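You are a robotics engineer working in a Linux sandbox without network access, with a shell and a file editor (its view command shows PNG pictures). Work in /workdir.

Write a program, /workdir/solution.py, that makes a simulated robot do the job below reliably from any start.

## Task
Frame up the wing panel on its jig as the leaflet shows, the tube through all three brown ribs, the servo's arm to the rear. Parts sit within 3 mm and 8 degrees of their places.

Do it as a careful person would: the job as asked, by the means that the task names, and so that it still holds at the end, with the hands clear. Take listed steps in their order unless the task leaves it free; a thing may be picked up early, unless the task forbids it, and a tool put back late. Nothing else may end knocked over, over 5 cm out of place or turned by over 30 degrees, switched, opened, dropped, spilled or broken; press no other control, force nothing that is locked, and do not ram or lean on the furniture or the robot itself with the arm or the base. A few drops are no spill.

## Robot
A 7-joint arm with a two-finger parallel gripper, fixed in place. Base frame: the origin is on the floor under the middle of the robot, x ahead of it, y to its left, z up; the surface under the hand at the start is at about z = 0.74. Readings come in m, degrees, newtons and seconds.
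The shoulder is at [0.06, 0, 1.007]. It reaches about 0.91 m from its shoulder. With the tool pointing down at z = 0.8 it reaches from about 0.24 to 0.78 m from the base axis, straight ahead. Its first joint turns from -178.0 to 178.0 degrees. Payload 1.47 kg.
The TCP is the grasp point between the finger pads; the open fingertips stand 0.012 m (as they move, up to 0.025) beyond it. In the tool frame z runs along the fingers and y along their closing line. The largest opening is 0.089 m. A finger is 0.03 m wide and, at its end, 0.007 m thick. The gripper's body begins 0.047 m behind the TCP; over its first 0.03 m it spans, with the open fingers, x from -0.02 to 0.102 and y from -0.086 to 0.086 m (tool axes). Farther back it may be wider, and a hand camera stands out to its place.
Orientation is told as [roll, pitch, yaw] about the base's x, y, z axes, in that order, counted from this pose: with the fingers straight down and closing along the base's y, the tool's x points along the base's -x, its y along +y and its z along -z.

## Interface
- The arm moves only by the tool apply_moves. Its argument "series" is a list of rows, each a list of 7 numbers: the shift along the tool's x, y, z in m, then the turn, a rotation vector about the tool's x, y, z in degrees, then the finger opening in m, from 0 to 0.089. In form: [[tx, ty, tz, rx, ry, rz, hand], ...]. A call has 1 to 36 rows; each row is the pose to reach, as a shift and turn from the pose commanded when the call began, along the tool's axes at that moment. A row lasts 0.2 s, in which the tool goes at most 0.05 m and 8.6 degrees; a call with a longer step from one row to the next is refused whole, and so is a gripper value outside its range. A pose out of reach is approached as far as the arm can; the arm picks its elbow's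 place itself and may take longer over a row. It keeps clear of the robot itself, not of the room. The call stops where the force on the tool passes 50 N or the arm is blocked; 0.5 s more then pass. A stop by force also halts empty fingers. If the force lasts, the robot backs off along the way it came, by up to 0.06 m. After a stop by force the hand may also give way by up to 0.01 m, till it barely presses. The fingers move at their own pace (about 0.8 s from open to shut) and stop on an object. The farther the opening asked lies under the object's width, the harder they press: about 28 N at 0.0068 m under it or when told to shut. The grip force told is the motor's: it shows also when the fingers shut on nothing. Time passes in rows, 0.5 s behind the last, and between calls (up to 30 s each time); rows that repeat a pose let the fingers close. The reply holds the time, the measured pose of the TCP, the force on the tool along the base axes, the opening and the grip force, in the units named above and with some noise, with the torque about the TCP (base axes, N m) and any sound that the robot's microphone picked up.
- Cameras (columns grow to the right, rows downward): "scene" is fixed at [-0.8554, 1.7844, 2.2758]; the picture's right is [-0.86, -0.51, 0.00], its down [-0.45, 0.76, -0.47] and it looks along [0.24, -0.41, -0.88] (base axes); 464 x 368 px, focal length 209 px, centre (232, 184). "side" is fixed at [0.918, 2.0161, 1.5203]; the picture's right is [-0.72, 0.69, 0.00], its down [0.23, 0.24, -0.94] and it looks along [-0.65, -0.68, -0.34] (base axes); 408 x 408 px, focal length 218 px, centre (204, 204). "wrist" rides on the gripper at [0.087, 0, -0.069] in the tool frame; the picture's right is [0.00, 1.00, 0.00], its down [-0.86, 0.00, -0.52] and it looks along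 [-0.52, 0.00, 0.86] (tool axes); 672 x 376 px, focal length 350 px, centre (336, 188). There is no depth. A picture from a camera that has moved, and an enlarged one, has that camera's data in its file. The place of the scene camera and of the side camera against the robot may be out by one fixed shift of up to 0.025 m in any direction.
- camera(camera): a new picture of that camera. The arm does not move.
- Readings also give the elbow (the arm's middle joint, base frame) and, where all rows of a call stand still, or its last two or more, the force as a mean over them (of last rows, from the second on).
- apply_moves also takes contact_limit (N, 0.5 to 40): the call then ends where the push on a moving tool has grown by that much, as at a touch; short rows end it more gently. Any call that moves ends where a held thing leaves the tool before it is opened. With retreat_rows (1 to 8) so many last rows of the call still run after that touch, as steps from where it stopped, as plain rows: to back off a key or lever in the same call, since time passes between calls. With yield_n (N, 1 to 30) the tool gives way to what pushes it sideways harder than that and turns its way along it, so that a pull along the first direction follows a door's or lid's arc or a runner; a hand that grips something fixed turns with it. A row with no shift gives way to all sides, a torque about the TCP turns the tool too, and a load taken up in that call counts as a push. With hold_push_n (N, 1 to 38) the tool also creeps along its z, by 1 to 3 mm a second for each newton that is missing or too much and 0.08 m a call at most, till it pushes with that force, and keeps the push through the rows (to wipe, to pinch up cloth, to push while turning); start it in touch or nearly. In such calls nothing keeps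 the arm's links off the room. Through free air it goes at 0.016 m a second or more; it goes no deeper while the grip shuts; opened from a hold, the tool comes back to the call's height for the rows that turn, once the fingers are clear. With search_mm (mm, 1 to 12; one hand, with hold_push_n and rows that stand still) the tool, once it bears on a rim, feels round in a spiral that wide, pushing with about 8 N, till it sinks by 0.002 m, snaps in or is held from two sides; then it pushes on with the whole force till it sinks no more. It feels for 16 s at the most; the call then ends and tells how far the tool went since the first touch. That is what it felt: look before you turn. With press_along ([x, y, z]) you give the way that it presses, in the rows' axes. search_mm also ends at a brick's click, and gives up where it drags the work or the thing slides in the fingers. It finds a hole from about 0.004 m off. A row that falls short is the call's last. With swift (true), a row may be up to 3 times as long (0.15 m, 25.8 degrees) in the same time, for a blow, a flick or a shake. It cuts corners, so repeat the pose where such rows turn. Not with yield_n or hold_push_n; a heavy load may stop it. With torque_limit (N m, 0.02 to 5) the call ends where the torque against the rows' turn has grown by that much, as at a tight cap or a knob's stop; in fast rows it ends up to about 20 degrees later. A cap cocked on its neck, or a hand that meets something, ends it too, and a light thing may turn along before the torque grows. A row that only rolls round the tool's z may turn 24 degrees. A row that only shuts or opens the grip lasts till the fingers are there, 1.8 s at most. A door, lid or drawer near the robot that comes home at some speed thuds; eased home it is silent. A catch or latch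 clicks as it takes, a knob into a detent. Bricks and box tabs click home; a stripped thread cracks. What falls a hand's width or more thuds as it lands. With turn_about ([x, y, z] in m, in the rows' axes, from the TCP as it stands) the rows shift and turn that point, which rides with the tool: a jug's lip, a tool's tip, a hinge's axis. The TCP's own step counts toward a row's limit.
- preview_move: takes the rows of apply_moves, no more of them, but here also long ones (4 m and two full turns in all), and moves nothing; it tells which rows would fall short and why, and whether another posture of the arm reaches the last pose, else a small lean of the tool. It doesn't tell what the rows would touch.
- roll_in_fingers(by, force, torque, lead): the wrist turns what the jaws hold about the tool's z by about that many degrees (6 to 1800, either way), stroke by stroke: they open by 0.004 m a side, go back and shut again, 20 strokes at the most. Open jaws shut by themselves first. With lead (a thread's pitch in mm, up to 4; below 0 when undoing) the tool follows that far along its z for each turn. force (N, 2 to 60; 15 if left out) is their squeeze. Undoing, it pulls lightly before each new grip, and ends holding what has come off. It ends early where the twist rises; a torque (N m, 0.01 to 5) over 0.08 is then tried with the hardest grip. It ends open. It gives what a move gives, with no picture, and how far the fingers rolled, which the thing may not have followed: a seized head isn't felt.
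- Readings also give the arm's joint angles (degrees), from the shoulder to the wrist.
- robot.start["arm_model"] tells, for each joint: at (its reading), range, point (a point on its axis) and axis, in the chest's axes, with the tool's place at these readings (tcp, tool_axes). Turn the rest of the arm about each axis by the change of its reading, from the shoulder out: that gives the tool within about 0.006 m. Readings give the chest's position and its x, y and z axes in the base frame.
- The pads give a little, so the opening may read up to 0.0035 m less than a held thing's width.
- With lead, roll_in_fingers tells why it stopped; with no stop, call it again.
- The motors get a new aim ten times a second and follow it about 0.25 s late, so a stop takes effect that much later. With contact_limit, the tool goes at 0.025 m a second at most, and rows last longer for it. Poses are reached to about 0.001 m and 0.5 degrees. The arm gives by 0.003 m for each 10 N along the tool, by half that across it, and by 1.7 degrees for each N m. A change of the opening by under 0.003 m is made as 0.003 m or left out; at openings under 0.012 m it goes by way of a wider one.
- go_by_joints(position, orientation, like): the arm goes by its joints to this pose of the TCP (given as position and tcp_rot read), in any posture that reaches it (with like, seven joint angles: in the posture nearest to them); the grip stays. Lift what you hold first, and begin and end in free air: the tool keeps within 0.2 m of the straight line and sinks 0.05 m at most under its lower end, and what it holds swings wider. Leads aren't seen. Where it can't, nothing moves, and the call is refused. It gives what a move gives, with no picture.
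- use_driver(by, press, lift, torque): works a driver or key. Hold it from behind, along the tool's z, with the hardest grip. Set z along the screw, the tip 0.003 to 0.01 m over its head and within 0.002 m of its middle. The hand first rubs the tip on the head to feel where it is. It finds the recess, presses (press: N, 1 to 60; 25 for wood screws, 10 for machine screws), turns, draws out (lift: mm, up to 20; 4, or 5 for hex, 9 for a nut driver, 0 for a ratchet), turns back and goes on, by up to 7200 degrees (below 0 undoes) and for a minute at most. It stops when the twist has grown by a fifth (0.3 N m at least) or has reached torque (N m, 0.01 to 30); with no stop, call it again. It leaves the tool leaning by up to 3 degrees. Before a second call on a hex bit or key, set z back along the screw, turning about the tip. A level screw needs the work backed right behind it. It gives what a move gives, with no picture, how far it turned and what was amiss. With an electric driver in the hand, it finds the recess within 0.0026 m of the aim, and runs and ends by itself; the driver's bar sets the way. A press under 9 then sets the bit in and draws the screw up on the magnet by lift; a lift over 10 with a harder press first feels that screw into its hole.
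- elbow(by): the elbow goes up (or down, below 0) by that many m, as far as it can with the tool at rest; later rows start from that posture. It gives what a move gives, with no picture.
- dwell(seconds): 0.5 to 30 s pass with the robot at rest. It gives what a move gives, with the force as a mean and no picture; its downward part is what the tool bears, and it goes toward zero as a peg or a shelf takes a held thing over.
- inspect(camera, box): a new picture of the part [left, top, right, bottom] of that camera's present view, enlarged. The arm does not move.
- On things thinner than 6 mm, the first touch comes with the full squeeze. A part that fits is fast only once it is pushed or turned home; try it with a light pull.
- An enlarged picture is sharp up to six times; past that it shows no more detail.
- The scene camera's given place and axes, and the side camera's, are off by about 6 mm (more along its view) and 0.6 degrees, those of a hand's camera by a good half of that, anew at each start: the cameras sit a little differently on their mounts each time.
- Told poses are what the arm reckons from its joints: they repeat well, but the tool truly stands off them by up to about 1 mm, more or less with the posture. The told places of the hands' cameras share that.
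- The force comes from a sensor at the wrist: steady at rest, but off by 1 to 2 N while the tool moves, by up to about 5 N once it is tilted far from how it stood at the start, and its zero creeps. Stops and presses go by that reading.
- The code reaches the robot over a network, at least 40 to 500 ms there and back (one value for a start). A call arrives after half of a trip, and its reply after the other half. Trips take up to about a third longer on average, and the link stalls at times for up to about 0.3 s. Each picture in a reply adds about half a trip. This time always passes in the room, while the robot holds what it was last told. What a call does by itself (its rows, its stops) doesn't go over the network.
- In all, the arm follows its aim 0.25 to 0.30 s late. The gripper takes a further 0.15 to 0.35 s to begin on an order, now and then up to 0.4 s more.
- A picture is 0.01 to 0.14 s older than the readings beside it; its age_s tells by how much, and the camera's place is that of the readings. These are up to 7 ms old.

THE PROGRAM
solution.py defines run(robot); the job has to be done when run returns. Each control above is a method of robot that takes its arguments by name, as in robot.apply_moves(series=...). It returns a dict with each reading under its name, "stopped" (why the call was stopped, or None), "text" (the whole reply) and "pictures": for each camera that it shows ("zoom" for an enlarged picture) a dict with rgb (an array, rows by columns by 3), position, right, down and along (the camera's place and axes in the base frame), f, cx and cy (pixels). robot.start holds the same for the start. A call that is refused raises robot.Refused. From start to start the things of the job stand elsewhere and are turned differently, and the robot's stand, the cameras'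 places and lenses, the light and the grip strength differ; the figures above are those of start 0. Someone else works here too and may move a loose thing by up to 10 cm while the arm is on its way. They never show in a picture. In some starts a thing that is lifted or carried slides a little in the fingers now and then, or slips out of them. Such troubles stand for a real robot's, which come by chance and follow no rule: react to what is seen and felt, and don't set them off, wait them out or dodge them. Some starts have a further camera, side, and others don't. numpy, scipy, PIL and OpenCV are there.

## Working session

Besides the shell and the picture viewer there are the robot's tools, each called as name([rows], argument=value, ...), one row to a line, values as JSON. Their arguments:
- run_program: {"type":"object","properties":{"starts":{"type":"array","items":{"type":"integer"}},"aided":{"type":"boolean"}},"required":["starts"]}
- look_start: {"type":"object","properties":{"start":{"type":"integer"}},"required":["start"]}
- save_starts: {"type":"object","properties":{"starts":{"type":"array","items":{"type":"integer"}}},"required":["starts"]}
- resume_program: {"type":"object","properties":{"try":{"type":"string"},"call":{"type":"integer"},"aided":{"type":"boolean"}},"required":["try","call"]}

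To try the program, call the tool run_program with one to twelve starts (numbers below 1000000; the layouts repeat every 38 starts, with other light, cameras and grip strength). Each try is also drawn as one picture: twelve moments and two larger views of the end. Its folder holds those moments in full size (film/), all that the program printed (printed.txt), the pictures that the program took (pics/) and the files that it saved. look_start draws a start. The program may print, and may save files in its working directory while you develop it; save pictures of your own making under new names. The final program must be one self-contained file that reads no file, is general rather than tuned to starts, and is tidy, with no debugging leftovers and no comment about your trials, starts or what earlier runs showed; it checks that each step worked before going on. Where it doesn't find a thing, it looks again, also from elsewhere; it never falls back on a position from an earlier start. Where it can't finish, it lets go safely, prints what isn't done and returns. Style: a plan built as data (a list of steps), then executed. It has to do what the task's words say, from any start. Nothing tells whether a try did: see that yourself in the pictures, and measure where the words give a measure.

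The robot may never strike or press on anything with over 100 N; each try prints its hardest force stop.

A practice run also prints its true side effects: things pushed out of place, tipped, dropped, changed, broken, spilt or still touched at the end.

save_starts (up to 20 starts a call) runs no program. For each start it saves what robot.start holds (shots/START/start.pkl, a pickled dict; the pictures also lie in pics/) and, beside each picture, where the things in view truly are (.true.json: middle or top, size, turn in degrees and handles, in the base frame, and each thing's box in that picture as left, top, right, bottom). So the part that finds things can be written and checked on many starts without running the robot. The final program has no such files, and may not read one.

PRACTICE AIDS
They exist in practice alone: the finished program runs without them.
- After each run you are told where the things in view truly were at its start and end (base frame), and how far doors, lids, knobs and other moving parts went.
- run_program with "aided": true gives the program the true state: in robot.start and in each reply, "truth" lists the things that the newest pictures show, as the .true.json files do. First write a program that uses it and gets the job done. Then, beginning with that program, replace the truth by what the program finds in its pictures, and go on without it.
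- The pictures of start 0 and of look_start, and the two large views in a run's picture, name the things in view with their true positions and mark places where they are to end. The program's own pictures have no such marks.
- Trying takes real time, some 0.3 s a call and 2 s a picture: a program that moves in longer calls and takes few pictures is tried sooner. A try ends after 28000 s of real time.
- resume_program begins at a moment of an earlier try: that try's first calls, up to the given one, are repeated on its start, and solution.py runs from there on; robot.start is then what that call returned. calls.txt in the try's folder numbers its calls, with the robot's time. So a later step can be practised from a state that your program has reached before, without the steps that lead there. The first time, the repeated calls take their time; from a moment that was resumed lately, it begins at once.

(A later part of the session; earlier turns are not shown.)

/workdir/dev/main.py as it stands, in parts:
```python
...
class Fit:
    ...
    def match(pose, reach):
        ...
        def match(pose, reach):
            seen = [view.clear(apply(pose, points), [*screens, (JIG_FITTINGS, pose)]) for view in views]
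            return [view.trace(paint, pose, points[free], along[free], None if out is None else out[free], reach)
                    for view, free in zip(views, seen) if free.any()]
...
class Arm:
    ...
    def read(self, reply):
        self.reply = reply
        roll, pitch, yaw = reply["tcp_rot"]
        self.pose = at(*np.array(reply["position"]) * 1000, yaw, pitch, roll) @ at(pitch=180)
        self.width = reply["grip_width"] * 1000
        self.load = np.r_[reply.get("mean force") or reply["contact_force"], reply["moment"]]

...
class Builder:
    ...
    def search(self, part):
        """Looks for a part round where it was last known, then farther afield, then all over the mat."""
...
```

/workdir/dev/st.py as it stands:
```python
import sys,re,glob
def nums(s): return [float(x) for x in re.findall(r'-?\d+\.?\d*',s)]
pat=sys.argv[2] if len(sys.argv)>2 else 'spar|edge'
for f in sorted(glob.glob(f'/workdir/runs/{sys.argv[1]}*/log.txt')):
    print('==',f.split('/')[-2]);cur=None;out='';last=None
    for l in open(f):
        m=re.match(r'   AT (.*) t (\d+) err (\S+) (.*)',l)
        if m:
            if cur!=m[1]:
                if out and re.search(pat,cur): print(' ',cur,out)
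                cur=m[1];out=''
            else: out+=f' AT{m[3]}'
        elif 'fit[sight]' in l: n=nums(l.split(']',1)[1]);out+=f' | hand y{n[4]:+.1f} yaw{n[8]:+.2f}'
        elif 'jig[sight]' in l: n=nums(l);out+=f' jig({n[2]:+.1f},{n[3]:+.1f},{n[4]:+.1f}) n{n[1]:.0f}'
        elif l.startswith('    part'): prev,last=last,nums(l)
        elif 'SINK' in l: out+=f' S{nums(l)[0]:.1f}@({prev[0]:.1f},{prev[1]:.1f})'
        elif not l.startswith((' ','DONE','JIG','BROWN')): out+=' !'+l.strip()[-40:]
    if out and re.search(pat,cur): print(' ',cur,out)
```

```bash
cd /workdir; cat > dev/sp.py <<'EOF'
import sys,re,glob
def nums(s): return [float(x) for x in re.findall(r'-?\d+\.?\d*',s)]
for pre in sys.argv[2:]:
  for f in sorted(glob.glob(f'/workdir/runs/{pre}*/log.txt')):
    L=open(f).read().split('\n');cur=None
    for i,l in enumerate(L):
        m=re.match(r'   AT (.*) t (\d+) err (\S+) (.*)',l)
        if m: cur=m[1];rack=nums(m[4])
        if 'fit[sight]' in l and re.search(sys.argv[1],cur):
            hand=nums(l.split(']',1)[1]);jig=nums(L[i+1]);first=None;out=''
            tips=nums(L[i-1])
            for k in L[i+2:]:
                if k.startswith('    part'):
                    n=nums(k);last=n
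                    if first is None and (abs(n[6])>.1 or n[5]>2): first=n
                elif 'SINK' in k: out+=f' S{nums(k)[0]:.1f}({last[0]:.1f},{last[1]:.1f})'
                elif 'RUB' in k: out+=' '+k.split()[1]
                elif k.startswith('   AT'): n=nums(k.split('err')[1]);out+=f' AT({n[1]:.1f},{n[2]:.1f},{n[3]:.1f})';break
            print(f.split('/')[-2][4:],cur[:4],f'rack x{rack[0]:.1f} tip{tips[0]-rack[0]:.1f} jig({jig[2]:+.1f},{jig[3]:+.1f})',first and f'first ({first[0]:.1f},{first[1]:.1f},{first[2]:.1f}) Mx{first[6]:+.2f}',out)
EOF
python3 dev/sp.py 'tall|low' 028 026
```

```text
start105 tall rack x-19.9 tip-20.0 jig(+0.1,+0.1) first (-35.5,-0.1,8.9) Mx+0.23  S5.4(-36.0,0.1) drops S0.4(-35.4,-1.0) AT(-35.9,0.5,0.2)
start105 low  rack x-19.8 tip-20.2 jig(-0.4,-0.2) first (34.0,-0.4,5.5) Mx+0.20  S0.5(34.5,-1.1) AT(34.2,0.1,0.5)
start108 tall rack x-19.9 tip-19.3 jig(+0.2,+0.2) first (-35.5,0.0,9.2) Mx-0.07  S9.5(-36.5,-0.0) drops S4.0(-37.5,-1.7) drops S-0.0(-37.0,1.9) AT(-35.9,-0.4,0.1)
start108 low  rack x-19.5 tip-20.5 jig(-0.3,+0.7) first (33.6,0.6,8.1) Mx-0.12  S3.9(32.1,1.1) drops S-0.2(32.9,2.2) AT(34.2,-0.2,0.1)
start111 tall rack x-19.5 tip-20.5 jig(-0.3,-0.1) first (-35.9,0.9,7.5) Mx+0.21  S5.4(-36.8,0.3) drops S-0.2(-36.6,-3.5) AT(-36.1,0.5,0.3)
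start111 low  rack x-19.2 tip-21.1 jig(-1.1,-0.7) first (32.6,-0.1,5.1) Mx+0.23  S4.5(32.5,-0.5) drops S-0.6(33.1,-2.0) AT(34.1,-0.1,0.2)
start200 tall rack x-20.0 tip-20.1 jig(+0.2,+0.1) first (-35.9,0.3,9.5) Mx-0.03  S0.9(-37.5,0.1) AT(-36.2,0.1,0.5)
start200 low  rack x-20.3 tip-19.9 jig(+0.1,-0.3) first (33.8,-0.8,9.4) Mx+0.17  S4.5(32.5,0.4) drops S0.5(32.6,0.5) AT(34.1,-0.3,0.6)
start201 tall rack x-19.6 tip-19.8 jig(+0.1,-0.6) first (-35.2,-0.8,8.7) Mx-0.19  S4.4(-37.0,-0.6) drops S-0.1(-37.4,-1.1) AT(-36.2,0.6,-0.0)
start201 low  rack x-20.1 tip-19.6 jig(+0.4,-1.3) first (33.6,-1.7,5.1) Mx-0.17  S4.7(33.1,-1.4) drops S0.6(32.8,-0.1) AT(34.1,-0.4,-0.3)
start41 tall rack x-19.8 tip-20.2 jig(-0.0,-0.2) first (-35.8,-0.1,8.6) Mx+0.16  S5.3(-36.5,0.3) drops S-0.1(-35.0,-1.4) AT(-36.1,0.5,0.4)
start41 low  rack x-19.5 tip-20.4 jig(-0.8,-0.9) first (33.4,-0.9,10.0) Mx-0.07  S10.0(31.9,-0.9) drops S4.6(32.1,-1.2) drops S0.5(34.7,-0.7) AT(34.2,-0.7,0.7)
start55 tall rack x-19.9 tip-20.9 jig(-0.3,-0.1) first (-36.2,-0.3,7.7) Mx+0.25  S5.1(-37.5,-0.9) drops S-0.3(-40.9,0.1) AT(-40.9,1.7,0.8)
start55 tall rack x-40.9 tip-1.2 jig(-0.7,-0.5) first (-35.9,-0.6,0.2) Mx+0.20  S0.1(-36.0,-0.4) AT(-36.1,-0.0,0.6)
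start55 low  rack x-19.4 tip-20.4 jig(-0.8,-0.6) first (33.3,-0.5,14.0) Mx-0.16  S6.5(33.2,-0.5) drops S2.1(34.6,1.5) AT(34.2,-1.2,0.7)
start6 tall rack x-19.4 tip-19.8 jig(-0.1,-0.0) first (-35.5,-0.2,9.2) Mx+0.00  S4.0(-37.0,-0.2) drops S-0.5(-37.1,2.7) AT(-36.1,-0.6,0.4)
start6 low  rack x-19.7 tip-20.6 jig(-0.2,+0.5) first (34.0,0.7,9.4) Mx-0.06  S5.4(32.5,0.8) drops S1.1(33.1,2.9) AT(34.2,-0.2,0.2)
start8 tall rack x-20.0 tip-19.3 jig(+0.0,+0.1) first (-36.0,-0.1,6.8) Mx-0.16  S4.2(-37.1,0.2) drops S0.1(-37.3,2.1) AT(-36.1,-0.5,0.8)
start8 low  rack x-19.3 tip-20.7 jig(-0.2,+0.6) first (33.8,0.0,8.5) Mx-0.19  S4.2(32.6,1.4) drops S-0.0(32.8,2.8) AT(34.1,-0.2,0.7)
start99 tall rack x-20.1 tip-19.4 jig(+0.0,+0.1) first (-35.4,-0.3,7.7) Mx-0.11  S4.5(-35.9,0.4) drops S0.1(-35.5,3.0) AT(-36.2,-0.3,0.3)
start99 low  rack x-19.4 tip-20.6 jig(-0.5,+0.9) first (33.3,1.6,8.3) Mx-0.19  S4.9(32.6,0.7) drops S1.0(30.0,1.7) AT(30.8,0.2,3.8)
start99 low  rack x30.8 tip-1.7 jig(-0.8,+0.6) first (33.0,1.0,8.0) Mx-0.18  S3.7(32.6,0.5) free S1.2(-20.7,-259.5) AT(-21.9,-260.6,-11.0)
start99 low  rack x-21.9 tip-12.4 jig(-0.8,+1.3) first (33.6,1.3,7.7) Mx-0.16  S4.0(33.8,0.9) drops S-0.0(34.5,2.8) AT(34.1,0.1,0.6)
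start105 tall rack x-19.7 tip-19.0 jig(+0.3,-0.2) first (-35.3,0.4,8.2) Mx+0.23  S5.7(-35.8,-0.4) S0.7(-35.5,-2.1) AT(-36.2,0.5,0.0)
start105 low  rack x-20.1 tip-20.2 jig(-0.1,-0.4) first (34.3,-0.5,8.3) Mx+0.11  S0.8(34.4,-0.7) AT(34.0,-0.1,0.2)
start108 tall rack x-20.1 tip-19.9 jig(+0.1,+0.0) first (-35.7,-0.1,8.7) Mx+0.04  S4.4(-37.1,-0.3) S0.3(-36.8,1.3) AT(-36.0,-0.3,0.2)
start108 low  rack x-19.9 tip-20.1 jig(+0.3,+0.4) first (34.5,0.5,8.4) Mx-0.15  S4.7(33.7,0.7) S0.4(33.2,2.1) AT(34.1,-0.3,0.4)
start111 tall rack x-19.7 tip-20.3 jig(-0.5,+0.2) first (-37.0,0.3,7.8) Mx+0.23  S5.0(-37.1,0.4) S-0.1(-36.7,-2.4) AT(-36.1,0.2,0.5)
start111 low  rack x-33.2 tip-7.6 jig(-1.2,-0.1) first (33.2,-0.5,6.2) Mx-0.04  S6.8(32.7,-0.5) S1.5(33.4,-2.8) AT(34.1,0.3,0.5)
start55 tall rack x-20.1 tip-19.8 jig(-0.1,-0.0) first (-35.9,0.3,7.0) Mx+0.10  S7.5(-35.8,0.2) S2.4(-35.8,-1.1) AT(-36.1,0.5,0.3)
start55 low  rack x-19.9 tip-20.3 jig(-0.5,-0.8) first (34.5,-1.2,0.4) Mx+0.03  S0.5(34.3,-1.1) AT(34.2,-0.3,0.4)
start78 tall rack x-20.0 tip-19.3 jig(+0.2,+0.1) first (-35.6,0.6,8.7) Mx-0.15  S4.3(-37.2,0.2) S0.1(-37.1,2.2) AT(-36.2,-0.5,0.2)
start78 low  rack x-19.6 tip-20.3 jig(-0.2,+0.6) first (34.0,0.0,9.2) Mx-0.18  S4.3(33.4,0.5) S0.2(32.9,2.4) AT(34.1,-0.0,0.7)
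start8 tall rack x-20.3 tip-20.4 jig(-0.1,+0.1) first (-36.1,0.6,9.1) Mx+0.04  S9.3(-36.3,0.3) S7.9(-37.7,-0.2) S6.6(-37.6,1.4) S5.0(-38.0,1.5) S3.8(-38.5,1.3) S2.4(-38.9,0.9) AT(-36.1,0.1,-0.3)
start8 low  rack x-19.7 tip-21.8 jig(-1.8,+0.2) first (31.5,0.1,8.8) Mx-0.16  S4.9(30.4,0.1) S0.7(30.9,2.1) AT(34.1,-0.3,1.2)
start9 tall rack x-19.9 tip-19.2 jig(-0.1,-0.0) first (-36.3,-0.1,9.2) Mx+0.05  S9.3(-37.3,-0.5) S4.0(-37.9,-1.6) S-0.3(-38.3,0.3) AT(-36.2,-0.4,0.3)
start9 low  rack x-19.4 tip-20.1 jig(-0.3,+0.5) first (33.7,0.0,8.3) Mx+0.09  S4.7(31.7,1.1) S0.0(31.8,-0.2) AT(34.1,-0.0,0.2)
start92 tall rack x-19.9 tip-19.9 jig(-0.1,-0.2) first (-35.7,-0.5,6.6) Mx-0.13  S4.4(-37.0,-0.7) S0.3(-37.4,1.6) AT(-36.1,-0.3,0.6)
start92 low  rack x-19.4 tip-21.0 jig(-0.5,-0.1) first (33.3,-0.3,8.8) Mx-0.16  S4.7(32.9,-0.7) S0.9(32.8,1.7) AT(34.1,-0.3,0.1)
start94 tall rack x-20.0 tip-20.0 jig(+0.0,-0.1) first (-35.3,0.0,8.4) Mx+0.06  S5.1(-35.9,-0.1) S-0.0(-36.5,-3.1) AT(-36.1,0.6,0.6)
start94 low  rack x-20.0 tip-19.7 jig(-0.2,-0.8) first (34.0,-0.4,7.4) Mx+0.22  S6.0(33.3,-0.6) S1.0(33.6,-3.1) AT(34.2,-0.1,0.6)
start95 tall rack x-20.3 tip-19.5 jig(-0.1,-0.0) first (-36.0,0.3,8.7) Mx+0.25  S5.9(-36.0,-0.1) S0.7(-35.4,-1.3) AT(-36.1,0.4,0.6)
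start95 low  rack x-19.9 tip-20.4 jig(-0.6,-0.5) first (33.8,-0.6,6.7) Mx+0.14  S0.9(34.2,-0.8) AT(34.1,-0.0,0.5)
start99 tall rack x-19.8 tip-19.2 jig(+0.3,+0.2) first (-35.6,0.0,6.9) Mx-0.16  S4.6(-35.6,0.1) S0.4(-35.3,2.5) AT(-36.1,-0.2,0.4)
start99 low  rack x-19.6 tip-20.6 jig(-0.3,+0.5) first (33.6,0.7,6.9) Mx-0.19  S4.5(34.0,0.5) S0.8(34.8,2.6) AT(34.1,0.1,0.2)
```

```bash
cd /workdir; python3 dev/st.py 028 'servo|tube|edge|top' | cut -c1-260 | grep -v '^== 028_start\(0\|6\|10\|8\)$'; python3 dev/st.py 026 'servo' | cut -c1-200
```

```text
== 028_start105
  tube  | hand y+0.3 yaw-0.15 jig(-0.2,-0.1,-0.1) n140 AT0.8
  servo mount  | hand y-0.3 yaw+0.14 jig(-0.2,+0.2,-0.2) n208 S-0.1@(-1.4,-59.3) AT0.4
  servo  | hand y+0.4 yaw+0.07 jig(-0.7,-0.1,-0.5) n145 S0.5@(-2.5,-59.8) AT1.3
  trailing edge  | hand y+0.6 yaw+0.11 jig(-0.3,-0.2,+0.0) n65 S2.8@(71.3,0.0) AT0.9
  leading edge  | hand y+0.2 yaw-0.92 jig(-0.1,+0.0,-0.6) n114 S1.1@(-71.2,-0.4) AT0.4
  top spar  | hand y+0.6 yaw-0.05 jig(+0.1,+0.0,-0.5) n87 S0.5@(-36.1,0.1) AT1.4 !The wing panel is framed up.
== 028_start108
  tube  | hand y-0.7 yaw-0.17 jig(-0.3,+0.3,-0.0) n129 AT1.1
  servo mount  | hand y-1.0 yaw-0.12 jig(-0.4,-0.0,-0.4) n185 S0.2@(-0.7,-59.9) AT1.9
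  servo  | hand y-0.6 yaw-0.07 jig(-0.4,+0.1,-0.5) n124 S0.4@(-2.2,-61.8) AT1.2
  trailing edge  | hand y-0.5 yaw+0.38 jig(-0.4,+0.7,-0.1) n71 S2.3@(70.4,1.2) AT0.7
  leading edge  | hand y-1.1 yaw-0.70 jig(+0.2,+1.2,-0.2) n104 S1.1@(-71.9,0.8) AT0.7
  top spar  | hand y-0.6 yaw+0.01 jig(+0.6,-0.0,-0.6) n82 S6.9@(-35.0,-1.0) S1.2@(-35.8,-0.3) AT1.1 !The wing panel is framed up.
== 028_start111
  tube  | hand y+1.0 yaw+0.22 jig(-0.3,-0.1,-0.4) n130 AT1.4
  servo mount  | hand y+0.0 yaw-0.56 jig(+0.1,+0.0,-0.4) n167 S-0.3@(-0.7,-60.3) AT0.4
  servo  | hand y+0.8 yaw+0.02 jig(+0.0,-0.0,-0.3) n118 S0.3@(-2.0,-60.5) AT0.8
  trailing edge  | hand y+0.9 yaw-0.09 jig(-0.3,-0.2,-0.0) n65 S4.1@(71.0,0.5) S2.7@(70.4,-2.5) AT1.1
  leading edge  | hand y+1.0 yaw-0.10 jig(+0.3,-0.0,+0.1) n113 S4.0@(-71.4,0.3) S-0.7@(-71.3,-3.2) AT0.5
  top spar  | hand y+0.9 yaw+0.01 jig(+0.3,-0.6,-0.3) n117 S0.4@(-36.0,0.1) AT2.4 S0.6@(-35.7,-0.6) AT0.8 !The wing panel is framed up.
== 028_start200
  tube  | hand y-0.6 yaw-0.01 jig(+0.3,-0.1,-0.4) n112 AT2.2
  servo mount  | hand y+0.6 yaw+0.21 jig(-0.0,+0.0,-0.4) n201 S-0.3@(-0.9,-59.9) AT1.6
  servo  | hand y-0.6 yaw-0.06 jig(+0.0,-0.3,-0.2) n95 S-0.1@(0.2,-61.3) AT0.9
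  trailing edge  | hand y-0.6 yaw+0.01 jig(+0.1,-0.1,-0.4) n42 S8.2@(71.6,0.3) S2.7@(69.4,-0.2) AT0.9
  leading edge  | hand y-0.4 yaw-0.18 jig(+0.4,-0.1,-0.4) n106 S14.7@(-71.4,0.4) S3.2@(-72.5,-1.7) S-0.5@(-72.9,0.8) AT0.4
  top spar  | hand y-0.5 yaw-0.14 jig(+0.4,+0.1,-0.6) n100 S5.7@(-35.1,0.8) S-0.1@(-35.9,0.7) AT0.8 !The wing panel is framed up.
== 028_start201
  tube  | hand y-0.7 yaw-0.05 jig(-0.3,-2.0,+0.1) n126 AT1.7
  servo mount  !rvo mount: it is not between the fingers AT202.4 | hand y-0.8 yaw+0.46 jig(+0.4,+0.0,+0.3) n170 S0.1@(-0.2,-60.2) AT2.5 !he fingers met something on the way down AT2.1
  servo  | hand y-0.7 yaw-0.05 jig(+0.0,-0.8,+0.1) n150 S0.6@(-0.3,-63.3) AT1.5
  trailing edge  | hand y-0.7 yaw+0.15 jig(+0.0,+0.1,+0.1) n39 S8.6@(70.9,-0.2) S2.0@(69.4,-1.0) AT1.3
  leading edge  | hand y-0.8 yaw+0.11 jig(-0.1,-0.8,-0.4) n118 S14.8@(-71.4,-1.1) S3.4@(-72.5,-2.7) S-0.9@(-73.5,-0.4) AT0.7
  top spar  | hand y-0.6 yaw-0.03 jig(+0.3,-0.9,-0.2) n133 S6.6@(-35.4,-1.0) S0.8@(-36.1,-1.1) AT0.5 !The wing panel is framed up.
== 028_start41
  tube  | hand y+0.8 yaw+0.23 jig(-0.6,-0.5,-0.2) n127 AT1.3
  servo mount  | hand y-1.8 yaw+0.04 jig(-0.5,-0.9,-0.6) n162 S0.7@(-1.0,-60.7) AT1.2
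  servo  | hand y+0.6 yaw+0.02 jig(-0.7,-0.4,+0.4) n116 S-0.0@(-1.1,-59.2) AT1.1
  trailing edge  | hand y+0.7 yaw-0.03 jig(-0.6,-0.7,+0.5) n72 S2.5@(70.9,0.1) AT1.1
  leading edge  | hand y+0.7 yaw-0.16 jig(-0.5,-0.5,-0.1) n148 S0.0@(-70.9,-0.2) AT0.6
  top spar  | hand y+0.7 yaw+0.01 jig(-0.7,-0.3,-0.3) n120 S0.4@(-36.2,-0.4) AT1.2 !The wing panel is framed up.
== 028_start55
  tube  | hand y+0.6 yaw+0.21 jig(-0.4,+0.6,-0.2) n115 !tube: it does not go through the ribs S-1.4@(-149.1,109.4) AT139.5 | hand y+0.6 yaw+0.13 jig(-0.2,-0.4,-0.1) n132 AT1.7
  servo mount  | hand y+0.1 yaw-0.25 jig(-0.7,-1.3,-0.4) n173 S-0.1@(-1.4,-61.5) AT0.4
  servo  | hand y+0.6 yaw-0.02 jig(-0.7,+0.3,+0.1) n99 S-0.4@(-1.8,-61.2) AT0.9
  trailing edge  | hand y+0.7 yaw+0.38 jig(-0.4,-0.4,-0.3) n76 S2.4@(70.1,-0.3) AT0.7
  leading edge  | hand y+0.5 yaw+0.10 jig(-0.8,-0.1,-0.6) n163 S0.3@(-71.6,-0.3) AT0.3
  top spar  | hand y+0.5 yaw+0.12 jig(-0.7,-0.0,-0.7) n115 S0.3@(-36.7,-0.3) AT1.2 !The wing panel is framed up.
== 028_start99
  tube  | hand y-0.1 yaw+0.10 jig(-0.8,+0.3,-0.4) n125 !tube: it does not go through the ribs S-1.7@(-149.3,110.1) AT139.3 | hand y-0.1 yaw+0.05 jig(-0.8,-0.3,-0.1) n138 AT1.6
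  servo mount  | hand y-0.6 yaw-0.16 jig(-0.8,-0.0,-0.4) n166 !rvo mount: it is not between the fingers !servo mount: it is not to be seen !servo mount: it is not to be seen !servo mount: it is not to be seen !servo mount: it is not to be seen !servo mount: it
== 026_start105
  servo mount  | hand y+1.0 yaw+0.04 jig(+0.1,-0.5,-0.2) n253 S-1.2@(-0.0,-60.8) AT2.0
  servo  | hand y+0.5 yaw+0.02 jig(-0.0,-0.1,+0.1) n137 S-0.2@(-2.5,-60.6) AT1.5
== 026_start108
  servo mount  | hand y-1.1 yaw+0.21 jig(+0.2,-1.5,-0.6) n171 S0.6@(-0.2,-61.3) AT2.9 | hand y+1.4 yaw-0.01 jig(+0.2,-0.8,-0.5) n179 S0.3@(0.2,-60.8) AT2.5 | hand y+1.2 yaw-0.12 jig(+0.3,-0.8,-0.6) n1
  servo  | hand y-0.7 yaw-0.15 jig(+0.2,-0.3,-0.3) n117 S1.1@(-0.9,-62.1) AT1.3
== 026_start111
  servo mount  | hand y-0.2 yaw-0.61 jig(-0.1,+0.0,-0.5) n167 S-0.4@(-0.5,-59.9) AT0.5
  servo  | hand y+0.6 yaw+0.07 jig(-0.4,+0.8,-0.3) n102 S-0.3@(-1.8,-59.1) AT0.3
== 026_start41
== 026_start55
  servo mount  | hand y+0.3 yaw-0.12 jig(-0.2,-0.4,-0.6) n172 S-0.2@(-0.8,-60.7) AT1.1
  servo  | hand y+0.5 yaw-0.02 jig(-0.1,+0.5,+0.1) n110 S-0.6@(-2.5,-59.5) AT1.0
== 026_start78
  servo mount  | hand y+1.1 yaw+0.21 jig(+0.2,+0.0,-0.4) n167 S0.4@(-0.0,-60.0) AT1.3
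  servo  | hand y-0.6 yaw-0.12 jig(+0.0,+0.1,-0.1) n95 S-0.1@(-0.4,-61.6) AT0.8
== 026_start8
== 026_start9
  servo mount  | hand y+1.7 yaw-0.04 jig(+0.0,+0.3,-0.7) n211 S-1.3@(-0.4,-59.8) AT0.5
  servo  S-0.4@(-169.2,-9.9) AT181.4 S3.0@(-170.1,-10.1) AT177.1 | hand y-0.2 yaw-0.06 jig(+0.2,+0.1,-0.7) n137 S8.2@(1.3,-60.2) S8.4@(1.8,-60.9) S-0.3@(-1.8,-60.7) AT1.1
== 026_start92
  servo mount  | hand y+1.0 yaw-0.06 jig(-0.5,-0.1,-0.4) n207 S-0.3@(-0.1,-59.9) AT1.4
  servo  | hand y-0.6 yaw-0.11 jig(-0.4,-0.0,-0.4) n93 S-0.5@(-1.3,-61.3) AT0.9
== 026_start94
  servo mount  | hand y+0.1 yaw-0.16 jig(-0.1,+0.0,-0.7) n163 S0.2@(-0.7,-60.3) AT0.3
  servo  | hand y+0.7 yaw-0.08 jig(-0.1,+0.1,-0.4) n138 S-0.2@(-1.0,-60.5) AT1.4
== 026_start95
  servo mount  | hand y-0.1 yaw+0.31 jig(-0.4,-0.2,-0.3) n228 S0.1@(-0.7,-60.1) AT1.9
  servo  | hand y+0.3 yaw+0.05 jig(-0.3,-0.3,-0.3) n120 S1.0@(-2.5,-60.3) AT1.1
== 026_start99
```

```bash
cd /workdir; grep -h -A0 'AT servo' runs/028*/log.txt runs/026*/log.txt | grep -v '\] $' | sed 's/  */ /g' | cut -c1-150; grep -h 'AT tube' runs/028*/log.txt runs/026*/log.txt | grep -v '\] $' | sed 's/  */ /g' | cut -c1-150
```

```text
--
 AT servo mount t 736 err 0.4 [ -1.06 -59.82 0.32 -0.44 -0.16 -0.3 ] [-0.06 0.18 0.32 -0.44 -0.16 -0.3 ]
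--
--
 AT servo t 803 err 1.3 [ -2.9 -59.57 3.12 0.02 0.1 0.13] [-1.35 0.24 0.12 0.02 0.1 0.44]
--
--
 AT servo mount t 858 err 1.9 [ -1.69 -61.72 0.51 -0.53 -0.45 -0.18] [-0.69 -1.72 0.51 -0.54 -0.45 -0.18]
--
--
 AT servo t 936 err 1.2 [ -2.78 -60.72 3.16 -0.1 -0.22 -0.37] [-0.6 1. 0.16 -0.1 -0.22 -0.19]
--
--
 AT servo mount t 826 err 0.4 [ -1.02 -60.27 0.4 -0.49 -0.45 0.47] [-0.02 -0.27 0.4 -0.48 -0.45 0.47]
--
--
 AT servo t 887 err 0.8 [ -1.63 -59.8 3.49 -0.19 -1.01 0.48] [-0.11 0.47 0.49 -0.19 -1.01 0.01]
--
--
 AT servo mount t 773 err 1.6 [ 0.2 -61.03 0.22 0.09 -0.27 0.04] [ 1.2 -1.03 0.22 0.09 -0.27 0.04]
--
--
 AT servo t 834 err 0.9 [ -0.3 -61.5 3.78 -0.26 -0.18 -0.25] [ 0. -0.47 0.78 -0.26 -0.18 -0.29]
--
--
--
 AT servo mount t 912 err 2.5 [ -0.15 -62.32 0.97 -0.75 -0.38 -0.04] [ 0.85 -2.32 0.97 -0.75 -0.38 -0.04]
--
 AT servo mount t 928 err 2.1 [ -0.46 -62.12 0.54 -0.67 -0.05 0.07] [ 0.54 -2.12 0.54 -0.67 -0.05 0.07]
--
--
 AT servo t 997 err 1.5 [ -1.56 -60.85 3.2 -0.22 -0.44 -0.28] [-0.6 1.28 0.2 -0.22 -0.44 -0.35]
--
--
 AT servo mount t 1297 err 1.2 [ -0.3 -58.87 0.12 0.19 -1.18 0.13] [ 0.7 1.13 0.12 0.19 -1.18 0.13]
--
--
 AT servo t 1402 err 1.1 [ -1.42 -58.65 3.43 -0.48 -1.3 -0.21] [-0.62 0.22 0.43 -0.49 -1.3 -0.34]
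--
--
 AT servo mount t 1196 err 0.4 [ -1.02 -60.36 -0.24 -0.21 0.16 0.5 ] [-0.02 -0.36 -0.24 -0.21 0.16 0.5 ]
--
--
 AT servo t 1272 err 0.9 [ -2.19 -60.51 3.2 -0.52 -0.67 0.38] [-0.67 -0.14 0.2 -0.52 -0.67 -0.13]
--
--
--
 AT servo mount t 728 err 2.0 [ -2.76 -60.92 0.09 -0.63 -0.55 -0.33] [-1.76 -0.92 0.09 -0.63 -0.54 -0.34]
--
--
 AT servo t 793 err 1.5 [ -4.61 -60.06 3.02 -0.16 0.87 -0.55] [-1.36 0.86 0.02 -0.16 0.87 -0.21]
--
--
 AT servo mount t 798 err 2.9 [ -2.97 -62.2 0.13 -0.52 0.11 0.11] [-1.97 -2.2 0.13 -0.52 0.11 0.12]
--
 AT servo mount t 839 err 2.5 [ -2.03 -62.23 0.69 -0.72 -0.18 -0.12] [-1.03 -2.23 0.69 -0.72 -0.18 -0.12]
--
 AT servo mount t 883 err 2.1 [ -1.38 -62.08 0.51 -0.65 -0.14 -0.24] [-0.38 -2.08 0.51 -0.65 -0.13 -0.24]
--
--
 AT servo t 959 err 1.3 [ -2.57 -61.19 3.44 -0.16 -0.41 -0.95] [-0.7 0.88 0.44 -0.16 -0.41 -0.71]
--
--
 AT servo mount t 1209 err 0.5 [ -1.1 -59.6 -0.27 -0.16 0.07 0.48] [-0.1 0.4 -0.27 -0.16 0.07 0.48]
--
--
 AT servo t 1268 err 0.3 [ -1.18 -59.59 2.79 0.02 -0.72 0.68] [ 0.42 0.01 -0.21 0.03 -0.72 0.2 ]
--
--
 AT servo mount t 973 err 1.1 [ -1.99 -59.85 -0.49 -0.28 0.04 0.21] [-0.99 0.15 -0.49 -0.28 0.04 0.21]
--
--
 AT servo t 1068 err 1.0 [ -2.57 -59.16 2.31 0.25 -0.62 0.56] [-0.08 0.69 -0.69 0.25 -0.62 0.35]
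--
--
 AT servo mount t 810 err 1.3 [ -0.49 -61.24 -0.12 -0.24 -0.33 -0.02] [ 0.51 -1.24 -0.12 -0.24 -0.33 -0.02]
--
--
 AT servo t 879 err 0.8 [ -0.14 -61.78 3.02 -0.05 -0.8 -0.06] [ 0.86 -0.54 0.02 -0.05 -0.8 -0.05]
--
--
 AT servo mount t 702 err 0.5 [ -0.78 -60.53 0.16 -0.49 -0.3 -0.17] [ 0.22 -0.53 0.16 -0.49 -0.3 -0.17]
--
--
--
--
 AT servo t 868 err 1.1 [ -0.34 -60.86 3.76 -0.01 -0.72 -0.32] [ 0.94 -0.33 0.76 -0.01 -0.72 -0.15]
--
--
 AT servo mount t 737 err 1.4 [ -0.96 -61.25 0.74 -0.22 -0.52 -0.16] [ 0.04 -1.25 0.74 -0.22 -0.52 -0.16]
--
--
 AT servo t 794 err 0.9 [ -0.27 -61.1 3.52 -0.82 -1.99 -0.31] [ 1.2 0.15 0.52 -0.82 -1.99 -0.17]
--
--
 AT servo mount t 924 err 0.3 [ -0.91 -59.79 -0.15 -0.17 0.07 0.65] [ 0.09 0.21 -0.15 -0.17 0.07 0.65]
--
--
 AT servo t 1013 err 1.4 [ -0.04 -60.12 3.26 -0.19 -0.19 0.58] [ 1.36 -0.34 0.26 -0.19 -0.19 -0.07]
--
--
 AT servo mount t 748 err 1.9 [ -2.8 -59.76 0.44 -0.35 -0.43 -0.3 ] [-1.8 0.24 0.44 -0.35 -0.43 -0.3 ]
--
--
 AT servo t 808 err 1.1 [ -4.02 -59.42 3.84 -0.12 0.34 -0.21] [-0.73 0.34 0.84 -0.12 0.34 0.08]
 AT tube t 673 err 0.8 [-14.15 139.38 7. -0.03 -0.13 -89.3 ] [ 0.62 -0.15 -0.5 -0.03 -0.13 0.7 ]
 AT tube t 765 err 1.1 [-13. 140.38 7.58 -0.08 -0.45 -89.85] [-0.38 1. 0.08 -0.08 -0.45 0.15]
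 AT tube t 762 err 1.4 [-14.05 140.81 6.38 0.07 -0.01 -90.43] [-0.81 -0.05 -1.12 0.07 -0.01 -0.43]
 AT tube t 708 err 2.2 [-13.11 141.53 6.26 0.01 0.01 -90.1 ] [-1.53 0.89 -1.24 0.01 0.01 -0.1 ]
 AT tube t 805 err 1.7 [-13.06 138.98 6.48 -0.22 -0.26 -90.51] [ 1.02 0.94 -1.02 -0.22 -0.25 -0.51]
 AT tube t 1214 err 1.3 [-14.64 140.39 6.44 -0. -0.3 -90.02] [-0.39 -0.64 -1.06 -0. -0.3 -0.02]
 AT tube t 1111 err 1.7 [-15.15 140.8 6.49 -0.23 0.02 -90.19] [-0.8 -1.15 -1.01 -0.23 0.02 -0.19]
 AT tube t 1325 err 1.6 [-15.15 139.64 6.4 0.04 -0. -90.02] [ 0.36 -1.15 -1.1 0.04 -0. -0.02]
 AT tube t 665 err 1.3 [-14.61 139.43 6.5 -0.1 -0.06 -89.72] [ 0.57 -0.61 -1. -0.1 -0.06 0.28]
 AT tube t 711 err 1.5 [-13.06 140.98 6.9 0.09 -0.17 -89.98] [-0.98 0.94 -0.6 0.09 -0.17 0.02]
 AT tube t 1147 err 1.1 [-14.31 140.14 6.44 0.05 0.04 -90.3 ] [-0.14 -0.31 -1.06 0.05 0.04 -0.3 ]
 AT tube t 890 err 1.9 [-14.96 138.79 6.44 0.22 -0.07 -89.78] [ 1.21 -0.96 -1.06 0.22 -0.07 0.23]
 AT tube t 744 err 1.3 [-13.56 140.2 6.32 0.03 0.02 -90.18] [-0.2 0.44 -1.18 0.03 0.02 -0.18]
 AT tube t 643 err 1.7 [-13.05 139.68 6.13 -0.18 0.03 -90.15] [ 0.32 0.95 -1.37 -0.18 0.03 -0.15]
 AT tube t 676 err 1.3 [-13.77 140.02 6.24 -0.06 -0.14 -90.07] [-0.02 0.23 -1.26 -0.06 -0.14 -0.07]
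 AT tube t 851 err 0.7 [-13.84 140.1 6.86 -0. -0.23 -90.17] [-0.1 0.16 -0.64 -0. -0.23 -0.17]
 AT tube t 686 err 1.4 [-14.86 140.27 6.44 -0.1 -0.02 -89.95] [-0.27 -0.86 -1.06 -0.1 -0.02 0.05]
```

```bash
cd /workdir; awk '/DONE tube/{f=1} /DONE servo mount/{f=0} f' runs/028_start201/log.txt | grep -v 'fit\[search' | sed 's/  */ /g' | cut -c1-130; awk '/DONE pale rib at -160/{f=1} /DONE pale rib at -120/{f=0} f' runs/028_start41/log.txt | grep -v 'fit\[search' | sed 's/  */ /g' | cut -c1-130 | head -60
```

```text
DONE tube t 805 real 1452
 fit[measure] n113 0.82 225 [-0.02 0.27 -0.57 -0.31 -0.22 -0.21] 
 fit[measure] n113 0.70 185 [ 0.01 -0.29 -0.52 0.29 0.15 -0.21] 
 AT servo mount t 824 err 200.3 [-180.45 -148.04 -12.37 -0.05 0.44 -144.2 ] 
 GRASP [24.4 0. 14. ] yaw 90 (0, 16.6)
 fit[take] n114 0.92 120 [ 0.33 0.18 -0.02 -0. -0.01 -0.13] 
 tips c [-200.46 -162.24 6.53] F [ 0.1 0.3 0.2 -0.05 0.02 -0.01] w 17.7 
 tips c [-199.66 -163.15 0.54] F [ 0.2 0.4 -0.1 -0.07 0.04 0. ] w 17.7 
 part [-180.78 -147.66 7.85] F [ 0. 0.1 -0.1 0. 0. -0.01] w 0.0 stopped in row 1: the held thing left the tool; the commande
servo mount: it is not between the fingers
 fit[measure] n116 0.32 119 [ 0.37 2.11 -6.62 19.41 4.06 -0.64] 
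 fit[measure] n122 0.82 227 [ 0.12 -0.07 -0.15 -0.23 -0.12 -0.08] 
 fit[measure] n122 0.74 189 [-0.11 0.06 -0.13 0.23 0.16 -0.06] 
 AT servo mount t 859 err 202.4 [-182.22 -149.19 -12.66 -0.16 0.27 -143.63] 
 GRASP [24.4 0. 14. ] yaw 90 (0, 16.6)
 fit[take] n123 1.00 130 [ 0.26 0.11 -0.02 -0.01 -0.01 0.03] 
 tips c [-202.66 -164.6 6.54] F [ 0.5 0. -0.2 0. 0.06 0.01] w 16.7 
 tips c [-201.85 -164.07 0.54] F [ 0.2 0.1 -0.3 -0.02 0.01 0.01] w 16.7 
 fit[sight] n124 0.88 79 [ 0.89 -0.76 -0. -0. -0. 0.46] 
 jig[sight] 0.93 170 [ 0.36 0. 0.28 0.02 -0.02 0.15]
 part c [ -0.95 -60.91 37.06] F [ 0. -0.29 0.04 -0.02 0.01 0.02] w 5.5 
 part c [ -0.66 -60.75 16.36] F [-0.13 -0.15 -0.07 -0.02 -0.03 0.03] w 5.5 
 part c [ -0.38 -59.91 11.68] F [-0.21 -0.11 0.23 0.01 -0.04 0. ] w 5.5 
 part c [ -0.04 -59.73 5.55] F [ 0.13 0.64 0.19 -0.03 0.04 0. ] w 5.5 
 part [ -1.33 -59.94 3.44] F [ 0.13 0.82 0.2 0.02 0.03 -0.01] w 5.5 
 part [ 0.08 -60.01 1.65] F [0.22 1.45 0.35 0.06 0.04 0. ] w 5.5 
 part [ 0.08 -60.24 0.55] F [-0.19 0.72 2.73 0.05 0.04 -0.01] w 5.5 
 part [ 0.18 -60.24 0.55] F [-0.82 0.7 4.37 0.09 0.06 -0.01] w 5.5 
 part [ 0.45 -60.2 0.41] F [-0.97 -0.31 5.84 0.04 0.05 -0.01] w 5.5 
 part [ -0.25 -60.24 0.41] F [ 1.24 0.39 2.68 0.07 -0.01 -0.01] w 5.5 
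 part [ -0.59 -60.34 0.59] F [ 0.28 0.12 1.17 0.06 0.06 -0.01] w 5.5 
 SINK 0.1
 fit[measure] n126 0.75 126 [ 0.53 -2.6 0.95 -0.74 -0.41 -0.13] 
 AT servo mount t 912 err 2.5 [ -0.15 -62.32 0.97 -0.75 -0.38 -0.04] [ 0.85 -2.32 0.97 -0.75 -0.38 -0.04]
 GRASP [24.4 0. 14. ] yaw 90 (0, 16.6)
 fit[take] n127 0.86 55 [-0.32 0.15 -0.02 0.01 -0.01 0.36] 
 tips c [ 23.63 -62.43 20.72] F [ 0. -0.1 0. 0.01 0. -0.01] w 16.7 
 tips c [ 24.13 -62.57 20.02] F [-0.1 -0.1 0. 0.02 -0.03 -0.01] w 16.7 stopped in row 4: the force on the tool changed by as much 
servo mount: the fingers met something on the way down
 fit[measure] n129 0.75 118 [-0.12 -0.04 -0.13 0.08 0.24 0.2 ] 
 AT servo mount t 928 err 2.1 [ -0.46 -62.12 0.54 -0.67 -0.05 0.07] [ 0.54 -2.12 0.54 -0.67 -0.05 0.07]
DONE pale rib at -160 mm t 455 real 912
 fit[measure] n40 0.93 151 [-0.07 -0.36 0.42 -0.08 -0.19 0.02] 
 AT pale rib at -120 mm t 461 err 398.4 [-108.51 264.28 -11.13 -0.08 -0.18 -0.03] 
 GRASP [-8. 0. 8.] yaw 0 (0, 14)
 fit[take] n41 0.96 111 [ 0.07 0.15 -0.01 0.02 -0.01 -0.03] 
 tips c [-116.79 262.8 1.67] F [0.3 0.1 0.2 0. 0.03 0. ] w 14.7 
 tips c [-116.92 264.22 -4.33] F [-0.1 0. 0. 0.01 -0.01 0. ] w 14.7 
 part [-95.05 213.07 40.85] F [ 0.1 0.1 0. 0. 0.01 -0.01] w 0.0 stopped in row 5: the held thing left the tool; the commande
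pale rib at -120 mm: it is not between the fingers
 fit[measure] n43 0.31 48 [ 2.64 2.31 -7. 7.58 -8.03 -3.31] 
 fit[measure] n49 0.87 172 [ 0.07 -0.06 0.11 -0.33 -0.26 0.03] 
 AT pale rib at -120 mm t 507 err 376.7 [-103.65 243.15 -11.17 0.29 -0.14 0.26] 
 GRASP [-8. 0. 8.] yaw 0 (0, 8)
 fit[take] n50 0.82 108 [-0.59 -0.05 0. 0.02 0. -0.03] 
 tips c [-113.39 242.29 3.72] F [0.1 0. 0.6 0. 0.02 0.01] w 8.0 stopped in row 5: the force on the tool changed by as much a
pale rib at -120 mm: the fingers met something on the way down
 fit[measure] n52 0.85 173 [-0.42 -0.34 -0.69 0.04 0.05 -0.03] 
 AT pale rib at -120 mm t 522 err 376.8 [-103.5 243.36 -11.15 0.34 -0.07 0.19] 
 GRASP [ 3. 0. 11.5] yaw 0 (0, 8)
 fit[take] n53 0.86 115 [ 0.28 -0.27 -0.01 0.02 -0.01 0.03] 
 tips c [-100.38 242.72 5.35] F [-0.3 0. 0.1 0.02 -0.04 0. ] w 8.0 
 tips c [-100.64 243.28 1.75] F [-1.9 0. 5.8 -0.07 0.04 -0.02] w 8.0 
pale rib at -120 mm: the fingers met something on the way down
 fit[measure] n55 0.87 176 [-0.53 -0.57 -0.33 -0.11 -0.07 0.09] 
 AT pale rib at -120 mm t 538 err 376.8 [-103.49 243.28 -11. 0.24 -0.13 0.23] 
 GRASP [-8. 0. 11.5] yaw 0 (0, 8)
 fit[take] n56 0.84 117 [-0.54 -0.15 0. 0.03 -0. -0.06] 
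 tips c [-112.78 241.83 5.92] F [-0.5 0.1 0.1 -0.02 -0.07 -0.01] w 8.0 
 tips c [-112.19 244.09 3.42] F [ 0.1 -0.3 0.8 0.01 0.02 0. ] w 8.0 stopped in row 5: the force on the tool changed by as much a
pale rib at -120 mm: the fingers met something on the way down
 fit[measure] n58 0.87 176 [-0.69 -0.72 -1.05 -0.02 -0.14 0.02] 
 AT pale rib at -120 mm t 554 err 376.9 [-103.43 243.36 -11.62 0.24 -0.25 0.13] 
 GRASP [14. 0. 11.5] yaw 0 (0, 8)
 fit[take] n59 0.96 130 [ 0.04 0.12 0.01 0.04 0.01 -0.02] 
 tips c [-89.88 242.88 5.08] F [ 0.1 0.1 -0.3 -0.01 0.02 0. ] w 8.0 
 tips c [-90.54 242.83 0.08] F [ 0.3 0.1 1.7 -0.01 0.01 0.02] w 8.0 
 fit[sight] n60 0.94 44 [ 0. 0.52 -0. 0. 0. 0.24] 
 jig[sight] 0.97 357 [-0.8 -0.24 -0.14 0.11 -0.02 -0.04]
 part c [ -5.59 -120.78 18.4 ] F [-0.01 -0.21 0.07 0.02 -0.04 0.01] w 2.7 
 part c [ -4.02 -119.81 17.18] F [ 0.11 -0.11 -0.16 0.04 -0.01 0.01] w 2.7 
 part [ -5.21 -120.91 15.08] F [ 0.11 -0.14 -0.02 0.03 0. 0.01] w 2.7 
 part [ -5.31 -119.91 12.68] F [ 0.14 -0.21 0.18 0.01 -0.02 0.01] w 2.7 
 part [ -5. -120.01 10.98] F [ 0.27 -0.42 -0.08 0.06 0.03 0.02] w 2.7 
 part [ -5. -120.01 8.98] F [ 0. -0.23 0.03 0.02 -0.05 0. ] w 2.7 
 part [ -5.19 -120.21 6.88] F [-0.01 -0.2 -0.18 0.01 -0.02 0. ] w 2.7 
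 part [ -4.99 -120.41 4.58] F [ 0.13 -0.51 0. 0.06 0.01 0.01] w 3.2 
 part [ -4.88 -120.41 2.48] F [ 0.07 -0.15 0.12 0.01 -0.04 0.01] w 2.7 
 part [ -4.98 -120.31 0.38] F [-0.02 -0.06 0.09 0.01 -0.03 0.02] w 2.7 
 part [ -4.39 -120.51 -0.19] F [-0.3 -0.03 2.4 -0.02 -0.15 0.02] w 2.7 
 part [ -4.29 -120.51 -0.19] F [-1.52 0.24 3.93 0.01 -0.15 0.05] w 2.7 
 part [ -4.99 -120.27 -0.19] F [ 0.59 -1. 2.59 -0.02 -0.14 0.02] w 3.2 
 part [ -5.28 -120.21 0.58] F [ 0.37 -0.74 0.31 -0.02 0.01 0.03] w 3.2 
 SINK 0.2
 fit[measure] n62 0.98 141 [ 0.08 0.31 0.14 -0.69 -0.41 0. ] 
 AT pale rib at -120 mm t 613 err 0.5 [ -4.05 -119.64 0.15 -0.67 -0.42 -0.03] [-0.05 0.36 0.15 -0.67 -0.42 -0.03]
```

```bash
cd /workdir; for s in 0 10; do awk '/toppled tall/{f=1} f' runs/028_start$s/log.txt | grep -v 'fit\[search' | sed 's/  */ /g' | cut -c1-130 | head -48; echo; done
```

```text
toppled tall spar -1 [ 2. 19. 0. -0. -0. -110.]
 fit[measure] n21 0.44 191 [ 2.32 8.11 7.1 37.25 -0.62 2.29] 
 fit[measure] n29 0.95 504 [ 0.17 -0.66 0.08 -9.73 0.05 -0.16] 
 AT tall spar t 110 err 41.9 [ 9.36 14.69 1.26 80.08 0.25 -108.29] 
 GRASP [-20. -4.5 8. ] yaw 0 (0, np.float64(27.0))
 fit[take] n30 0.98 308 [ 0. 0.01 -0.1 -0. 0. -0. ] 
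 tips c [ 9.11 36.51 4. ] F [ 0.1 -0.2 -0.1 0.04 0.01 0.01] w 26.9 
 tips c [ 8.6 35.33 -0.1 ] F [-0.3 -0.4 3.9 0. -0.02 0. ] w 26.9 
 part c [ -20.02 -218.05 2.18] F [ 0.18 0.03 -0.13 -0.03 0.05 0. ] w 16.0 
 part [ -19.91 -218.05 0.58] F [ 0.16 -0.05 -0.07 0. 0.04 0. ] w 16.0 
 part [ -20.71 -218.66 -1.62] F [ 0.04 0.03 0.08 -0.02 0.01 0.01] w 16.0 
 part [ -19.81 -218.16 -3.62] F [ 0.19 0.04 0.1 -0.01 0.09 -0.01] w 16.0 
 part [ -19.61 -218.36 -3.72] F [-0.5 0.96 4.01 -0.01 0.14 0.01] w 16.0 
 part [ -19.61 -218.46 -3.72] F [-1.54 2.06 6.49 0.01 0.08 -0.05] w 16.0 
 part [ -20.01 -217.56 -3.72] F [ 0.21 -0.05 0.84 -0.01 0.03 0. ] w 16.0 
 SINK -3.2
 tips c [ -39.82 -225.63 -11.87] F [-0.05 0.04 0.32 0.01 0.01 0. ] w 19.2 stopped in row 5: the force on the tool changed by as mu
 tips c [ -39.82 -215.67 -11.36] F [-0.44 -1.73 -0.08 -0.04 0. 0. ] w 18.9 
 tips c [ -40.22 -222.13 -11.27] F [ 0.05 0.24 0.05 -0.04 0.01 0. ] w 19.2 
 tips c [ -39.43 -216.67 -10.86] F [-0.05 -0.61 -0.21 0. -0.01 -0.01] w 18.9 
 fit[measure] n34 0.61 264 [ 0.83 -4.35 8.03 -22.02 -0.15 0.01] 
 AT tall spar t 164 err 219.0 [ -19.16 -221.32 -3.33 -22.18 -0.09 -0.06] 
 GRASP [-20. 0. 3.] yaw 0 (0, 14)
 fit[take] n35 0.58 278 [ 0. 0.18 0.07 -0. 0.01 -0.02] 
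 tips c [ -39.14 -217.24 3.96] F [ 0.1 0.2 0.2 -0.01 0.02 -0.01] w 13.6 
 tips c [ -38.88 -220.02 -2.11] F [-0.1 0.2 0.3 -0.01 -0.01 0. ] w 13.6 
 tips [ -38.98 -219.66 -1.21] F [ 0.04 0.18 0.22 0. -0.01 0. ] w 0.0 
tall spar: it is not between the fingers
 fit[measure] n39 0.60 280 [-0.18 4.98 -1.98 -6.54 0.05 0.15] 
 AT tall spar t 184 err 214.8 [ -19.47 -217.81 -7.01 -28.66 0.08 -0.01] 
 fit[measure] n47 0.62 287 [ 0.58 -0.22 -0.06 -3.59 -0.09 -0.14] 
 GRASP [20. 0. 3.] yaw 0 (0, 8)
 fit[take] n48 0.55 270 [ 0. -0.64 -0.4 -0. -0.07 0.12] 
 tips c [ 1.56 -213.68 0.37] F [ 0.3 -0.1 -0.1 -0.01 0.04 -0.03] w 8.0 
 tips c [ 0.46 -215.48 -1.03] F [-0.2 0. 0.3 -0.01 0.02 -0.01] w 8.0 stopped in row 5: the force on the tool changed by as much a
tall spar: the fingers met something on the way down
 fit[measure] n52 0.61 288 [ 0.32 0.79 -0.54 0.04 -0.12 0.05] 
 AT tall spar t 220 err 214.5 [ -19.11 -218.03 -6.8 -32.54 -0.08 -0.11] 
 fit[measure] n60 0.60 287 [0.95 0.15 0.19 0.14 0.02 0.1 ] 
 GRASP [-60. 0. 3.] yaw 0 (0, 8)
 fit[take] n61 0.47 270 [-0. -0.69 -0.44 -0.01 0.03 -0.04] 
 tips c [ -78.76 -213.25 0.09] F [-0.2 0.3 -0.2 -0.05 -0.02 0.01] w 8.0 
 tips c [ -79.27 -215.25 -2.21] F [-0.2 0.8 1.2 -0.01 -0.02 -0.01] w 8.0 stopped in row 5: the force on the tool changed by as muc
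tall spar: the fingers met something on the way down
 fit[measure] n65 0.61 290 [-0.07 0.45 -0.11 0.2 -0.17 -0.04] 
 AT tall spar t 256 err 214.5 [ -19.49 -218.01 -6.9 -32.16 -0.11 -0.03] 
FAILED tall spar it does not sit in its place

toppled tall spar 1 [ 7. -10. 0. 0. 0. -78.]
 fit[measure] n21 0.55 207 [ 1.73 0.7 6.25 31.32 -1.63 -0.72] 
 AT tall spar t 85 err 42.2 [ 8.07 -11.7 6.6 31.35 -1.37 -79.15] 
 GRASP [-20. 0. 3.] yaw 0 (0, 14)
 fit[take] n22 0.59 250 [ 0. 0.29 -0.17 -0.01 0.02 0.04] 
 tips c [ 0.78 6.37 13.32] F [-0.1 -0.6 0.7 0.07 0. 0.04] w 13.7 
 tips c [ 0.88 6.57 12.92] F [-0.4 -0.8 1.7 0.06 0. 0.03] w 13.7 stopped in row 3: the force on the tool changed by as much a
tall spar: the fingers met something on the way down
 fit[measure] n26 0.60 208 [-0.08 1.19 -0.48 3.15 -0.1 -0.31] 
 AT tall spar t 103 err 43.0 [ 9.29 -11.5 7.04 34.5 -1.32 -79.46] 
 fit[measure] n34 0.64 222 [ 0.13 0.01 0.23 -0.63 -0.22 0.12] 
 GRASP [20. 0. 3.] yaw 0 (0, 14)
 fit[take] n35 0.59 252 [-0. -0.25 0.16 -0. 0.03 0.04] 
 tips c [ 8.33 -31.41 14.8 ] F [ 0. 0.5 0. -0.05 -0.03 -0.04] w 13.7 
 tips c [ 8.98 -31.62 14.08] F [-0.2 -0.1 0.2 -0.01 -0.04 -0.02] w 13.7 stopped in row 4: the force on the tool changed by as much
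tall spar: the fingers met something on the way down
 fit[measure] n39 0.51 171 [ 0.7 0.63 -3.09 12.16 -2.17 1.51] 
 fit[measure] n47 0.76 285 [-0.56 0.03 -0.28 -0.15 -0.01 -0.1 ] 
 AT tall spar t 162 err 40.8 [ 6.54 22.49 8.64 101.62 -1.48 -80.78] 
 fit[measure] n55 0.76 278 [-0.52 0.36 -0.1 0.07 0.02 0.14] 
 fit[measure] n55 0.81 296 [-0.17 0.49 -0.36 0.01 -0.02 -0.16] 
 GRASP [60. 4.5 8. ] yaw 0 (0, np.float64(27.0))
 fit[take] n56 0.99 251 [0. 0. 0.4 0. 0.02 0. ] 
 tips c [ 11.84 -58.42 9.48] F [ 0.3 -0.4 0.3 0.06 0.04 0.01] w 26.9 
 tips c [ 12.28 -58.68 4.18] F [ 0. -0.2 0.1 0.04 0.02 0.01] w 26.9 
 part c [ -19.85 -233.81 2.71] F [ 0.01 -0.19 -0.51 0.01 0. 0. ] w 16.0 
 part [ -20.04 -233.81 0.61] F [ 0.01 -0.05 -0.35 0. 0.03 -0.01] w 16.0 
 part [ -20.04 -233.81 -1.39] F [-0.07 0.07 -0.22 -0.03 0.02 -0.01] w 16.0 
 part [ -19.93 -233.81 -3.39] F [-0.03 0.07 -0.36 -0.01 0.05 -0.01] w 16.0 
 part [ -19.49 -234.01 -4. ] F [-0.18 0.12 2.48 0.01 0.1 -0.02] w 16.0 
 part [ -19.49 -233.94 -3.98] F [ 0.24 0.26 4.91 -0.03 0.08 -0.07] w 16.0 
 part [ -19.49 -234.01 -4. ] F [-0.74 0.73 7.05 -0.02 0.19 0. ] w 16.0 
 part [ -20.29 -233.81 -4. ] F [ 0.52 0.07 2.51 -0.04 0.08 -0.02] w 16.0 
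 part [ -20.43 -233.71 -3.9 ] F [ 0.33 -0.05 0.61 0. 0.02 0. ] w 16.0 
 SINK -3.3
 tips c [ 39.95 -226.08 -11.72] F [-0.08 -0.12 0.29 0.01 -0.03 0.01] w 19.1 stopped in row 4: the force on the tool changed by as 
 tips c [ 40.25 -235.38 -11.23] F [-0.13 0.66 0.35 0.01 -0.01 0. ] w 19.1 
 tips c [ 39.65 -229.38 -11.13] F [-0.02 0.06 0.27 0. -0.03 -0.01] w 19.1 
 tips c [ 39.65 -235.08 -10.83] F [-0.17 0.1 0.12 0.01 -0.01 0. ] w 19.1 
 fit[measure] n60 0.54 244 [ 0.01 3.06 6.94 24.63 -0.31 0.05] 
 fit[measure] n68 0.82 383 [ 0.01 -0.36 0.35 0.48 0.13 0.16] 
 AT tall spar t 254 err 239.6 [ -25.42 -246.1 -10.31 -63.15 0.04 -0.06] 
tall spar: it has fallen over
 fit[measure] n72 0.84 397 [-0.51 0.29 -0.05 0.02 -0.07 0.08] 
 AT tall spar t 264 err 239.7 [ -25.88 -246.15 -10.23 -63.16 0.15 0.03] 
FAILED tall spar it does not sit in its place
```

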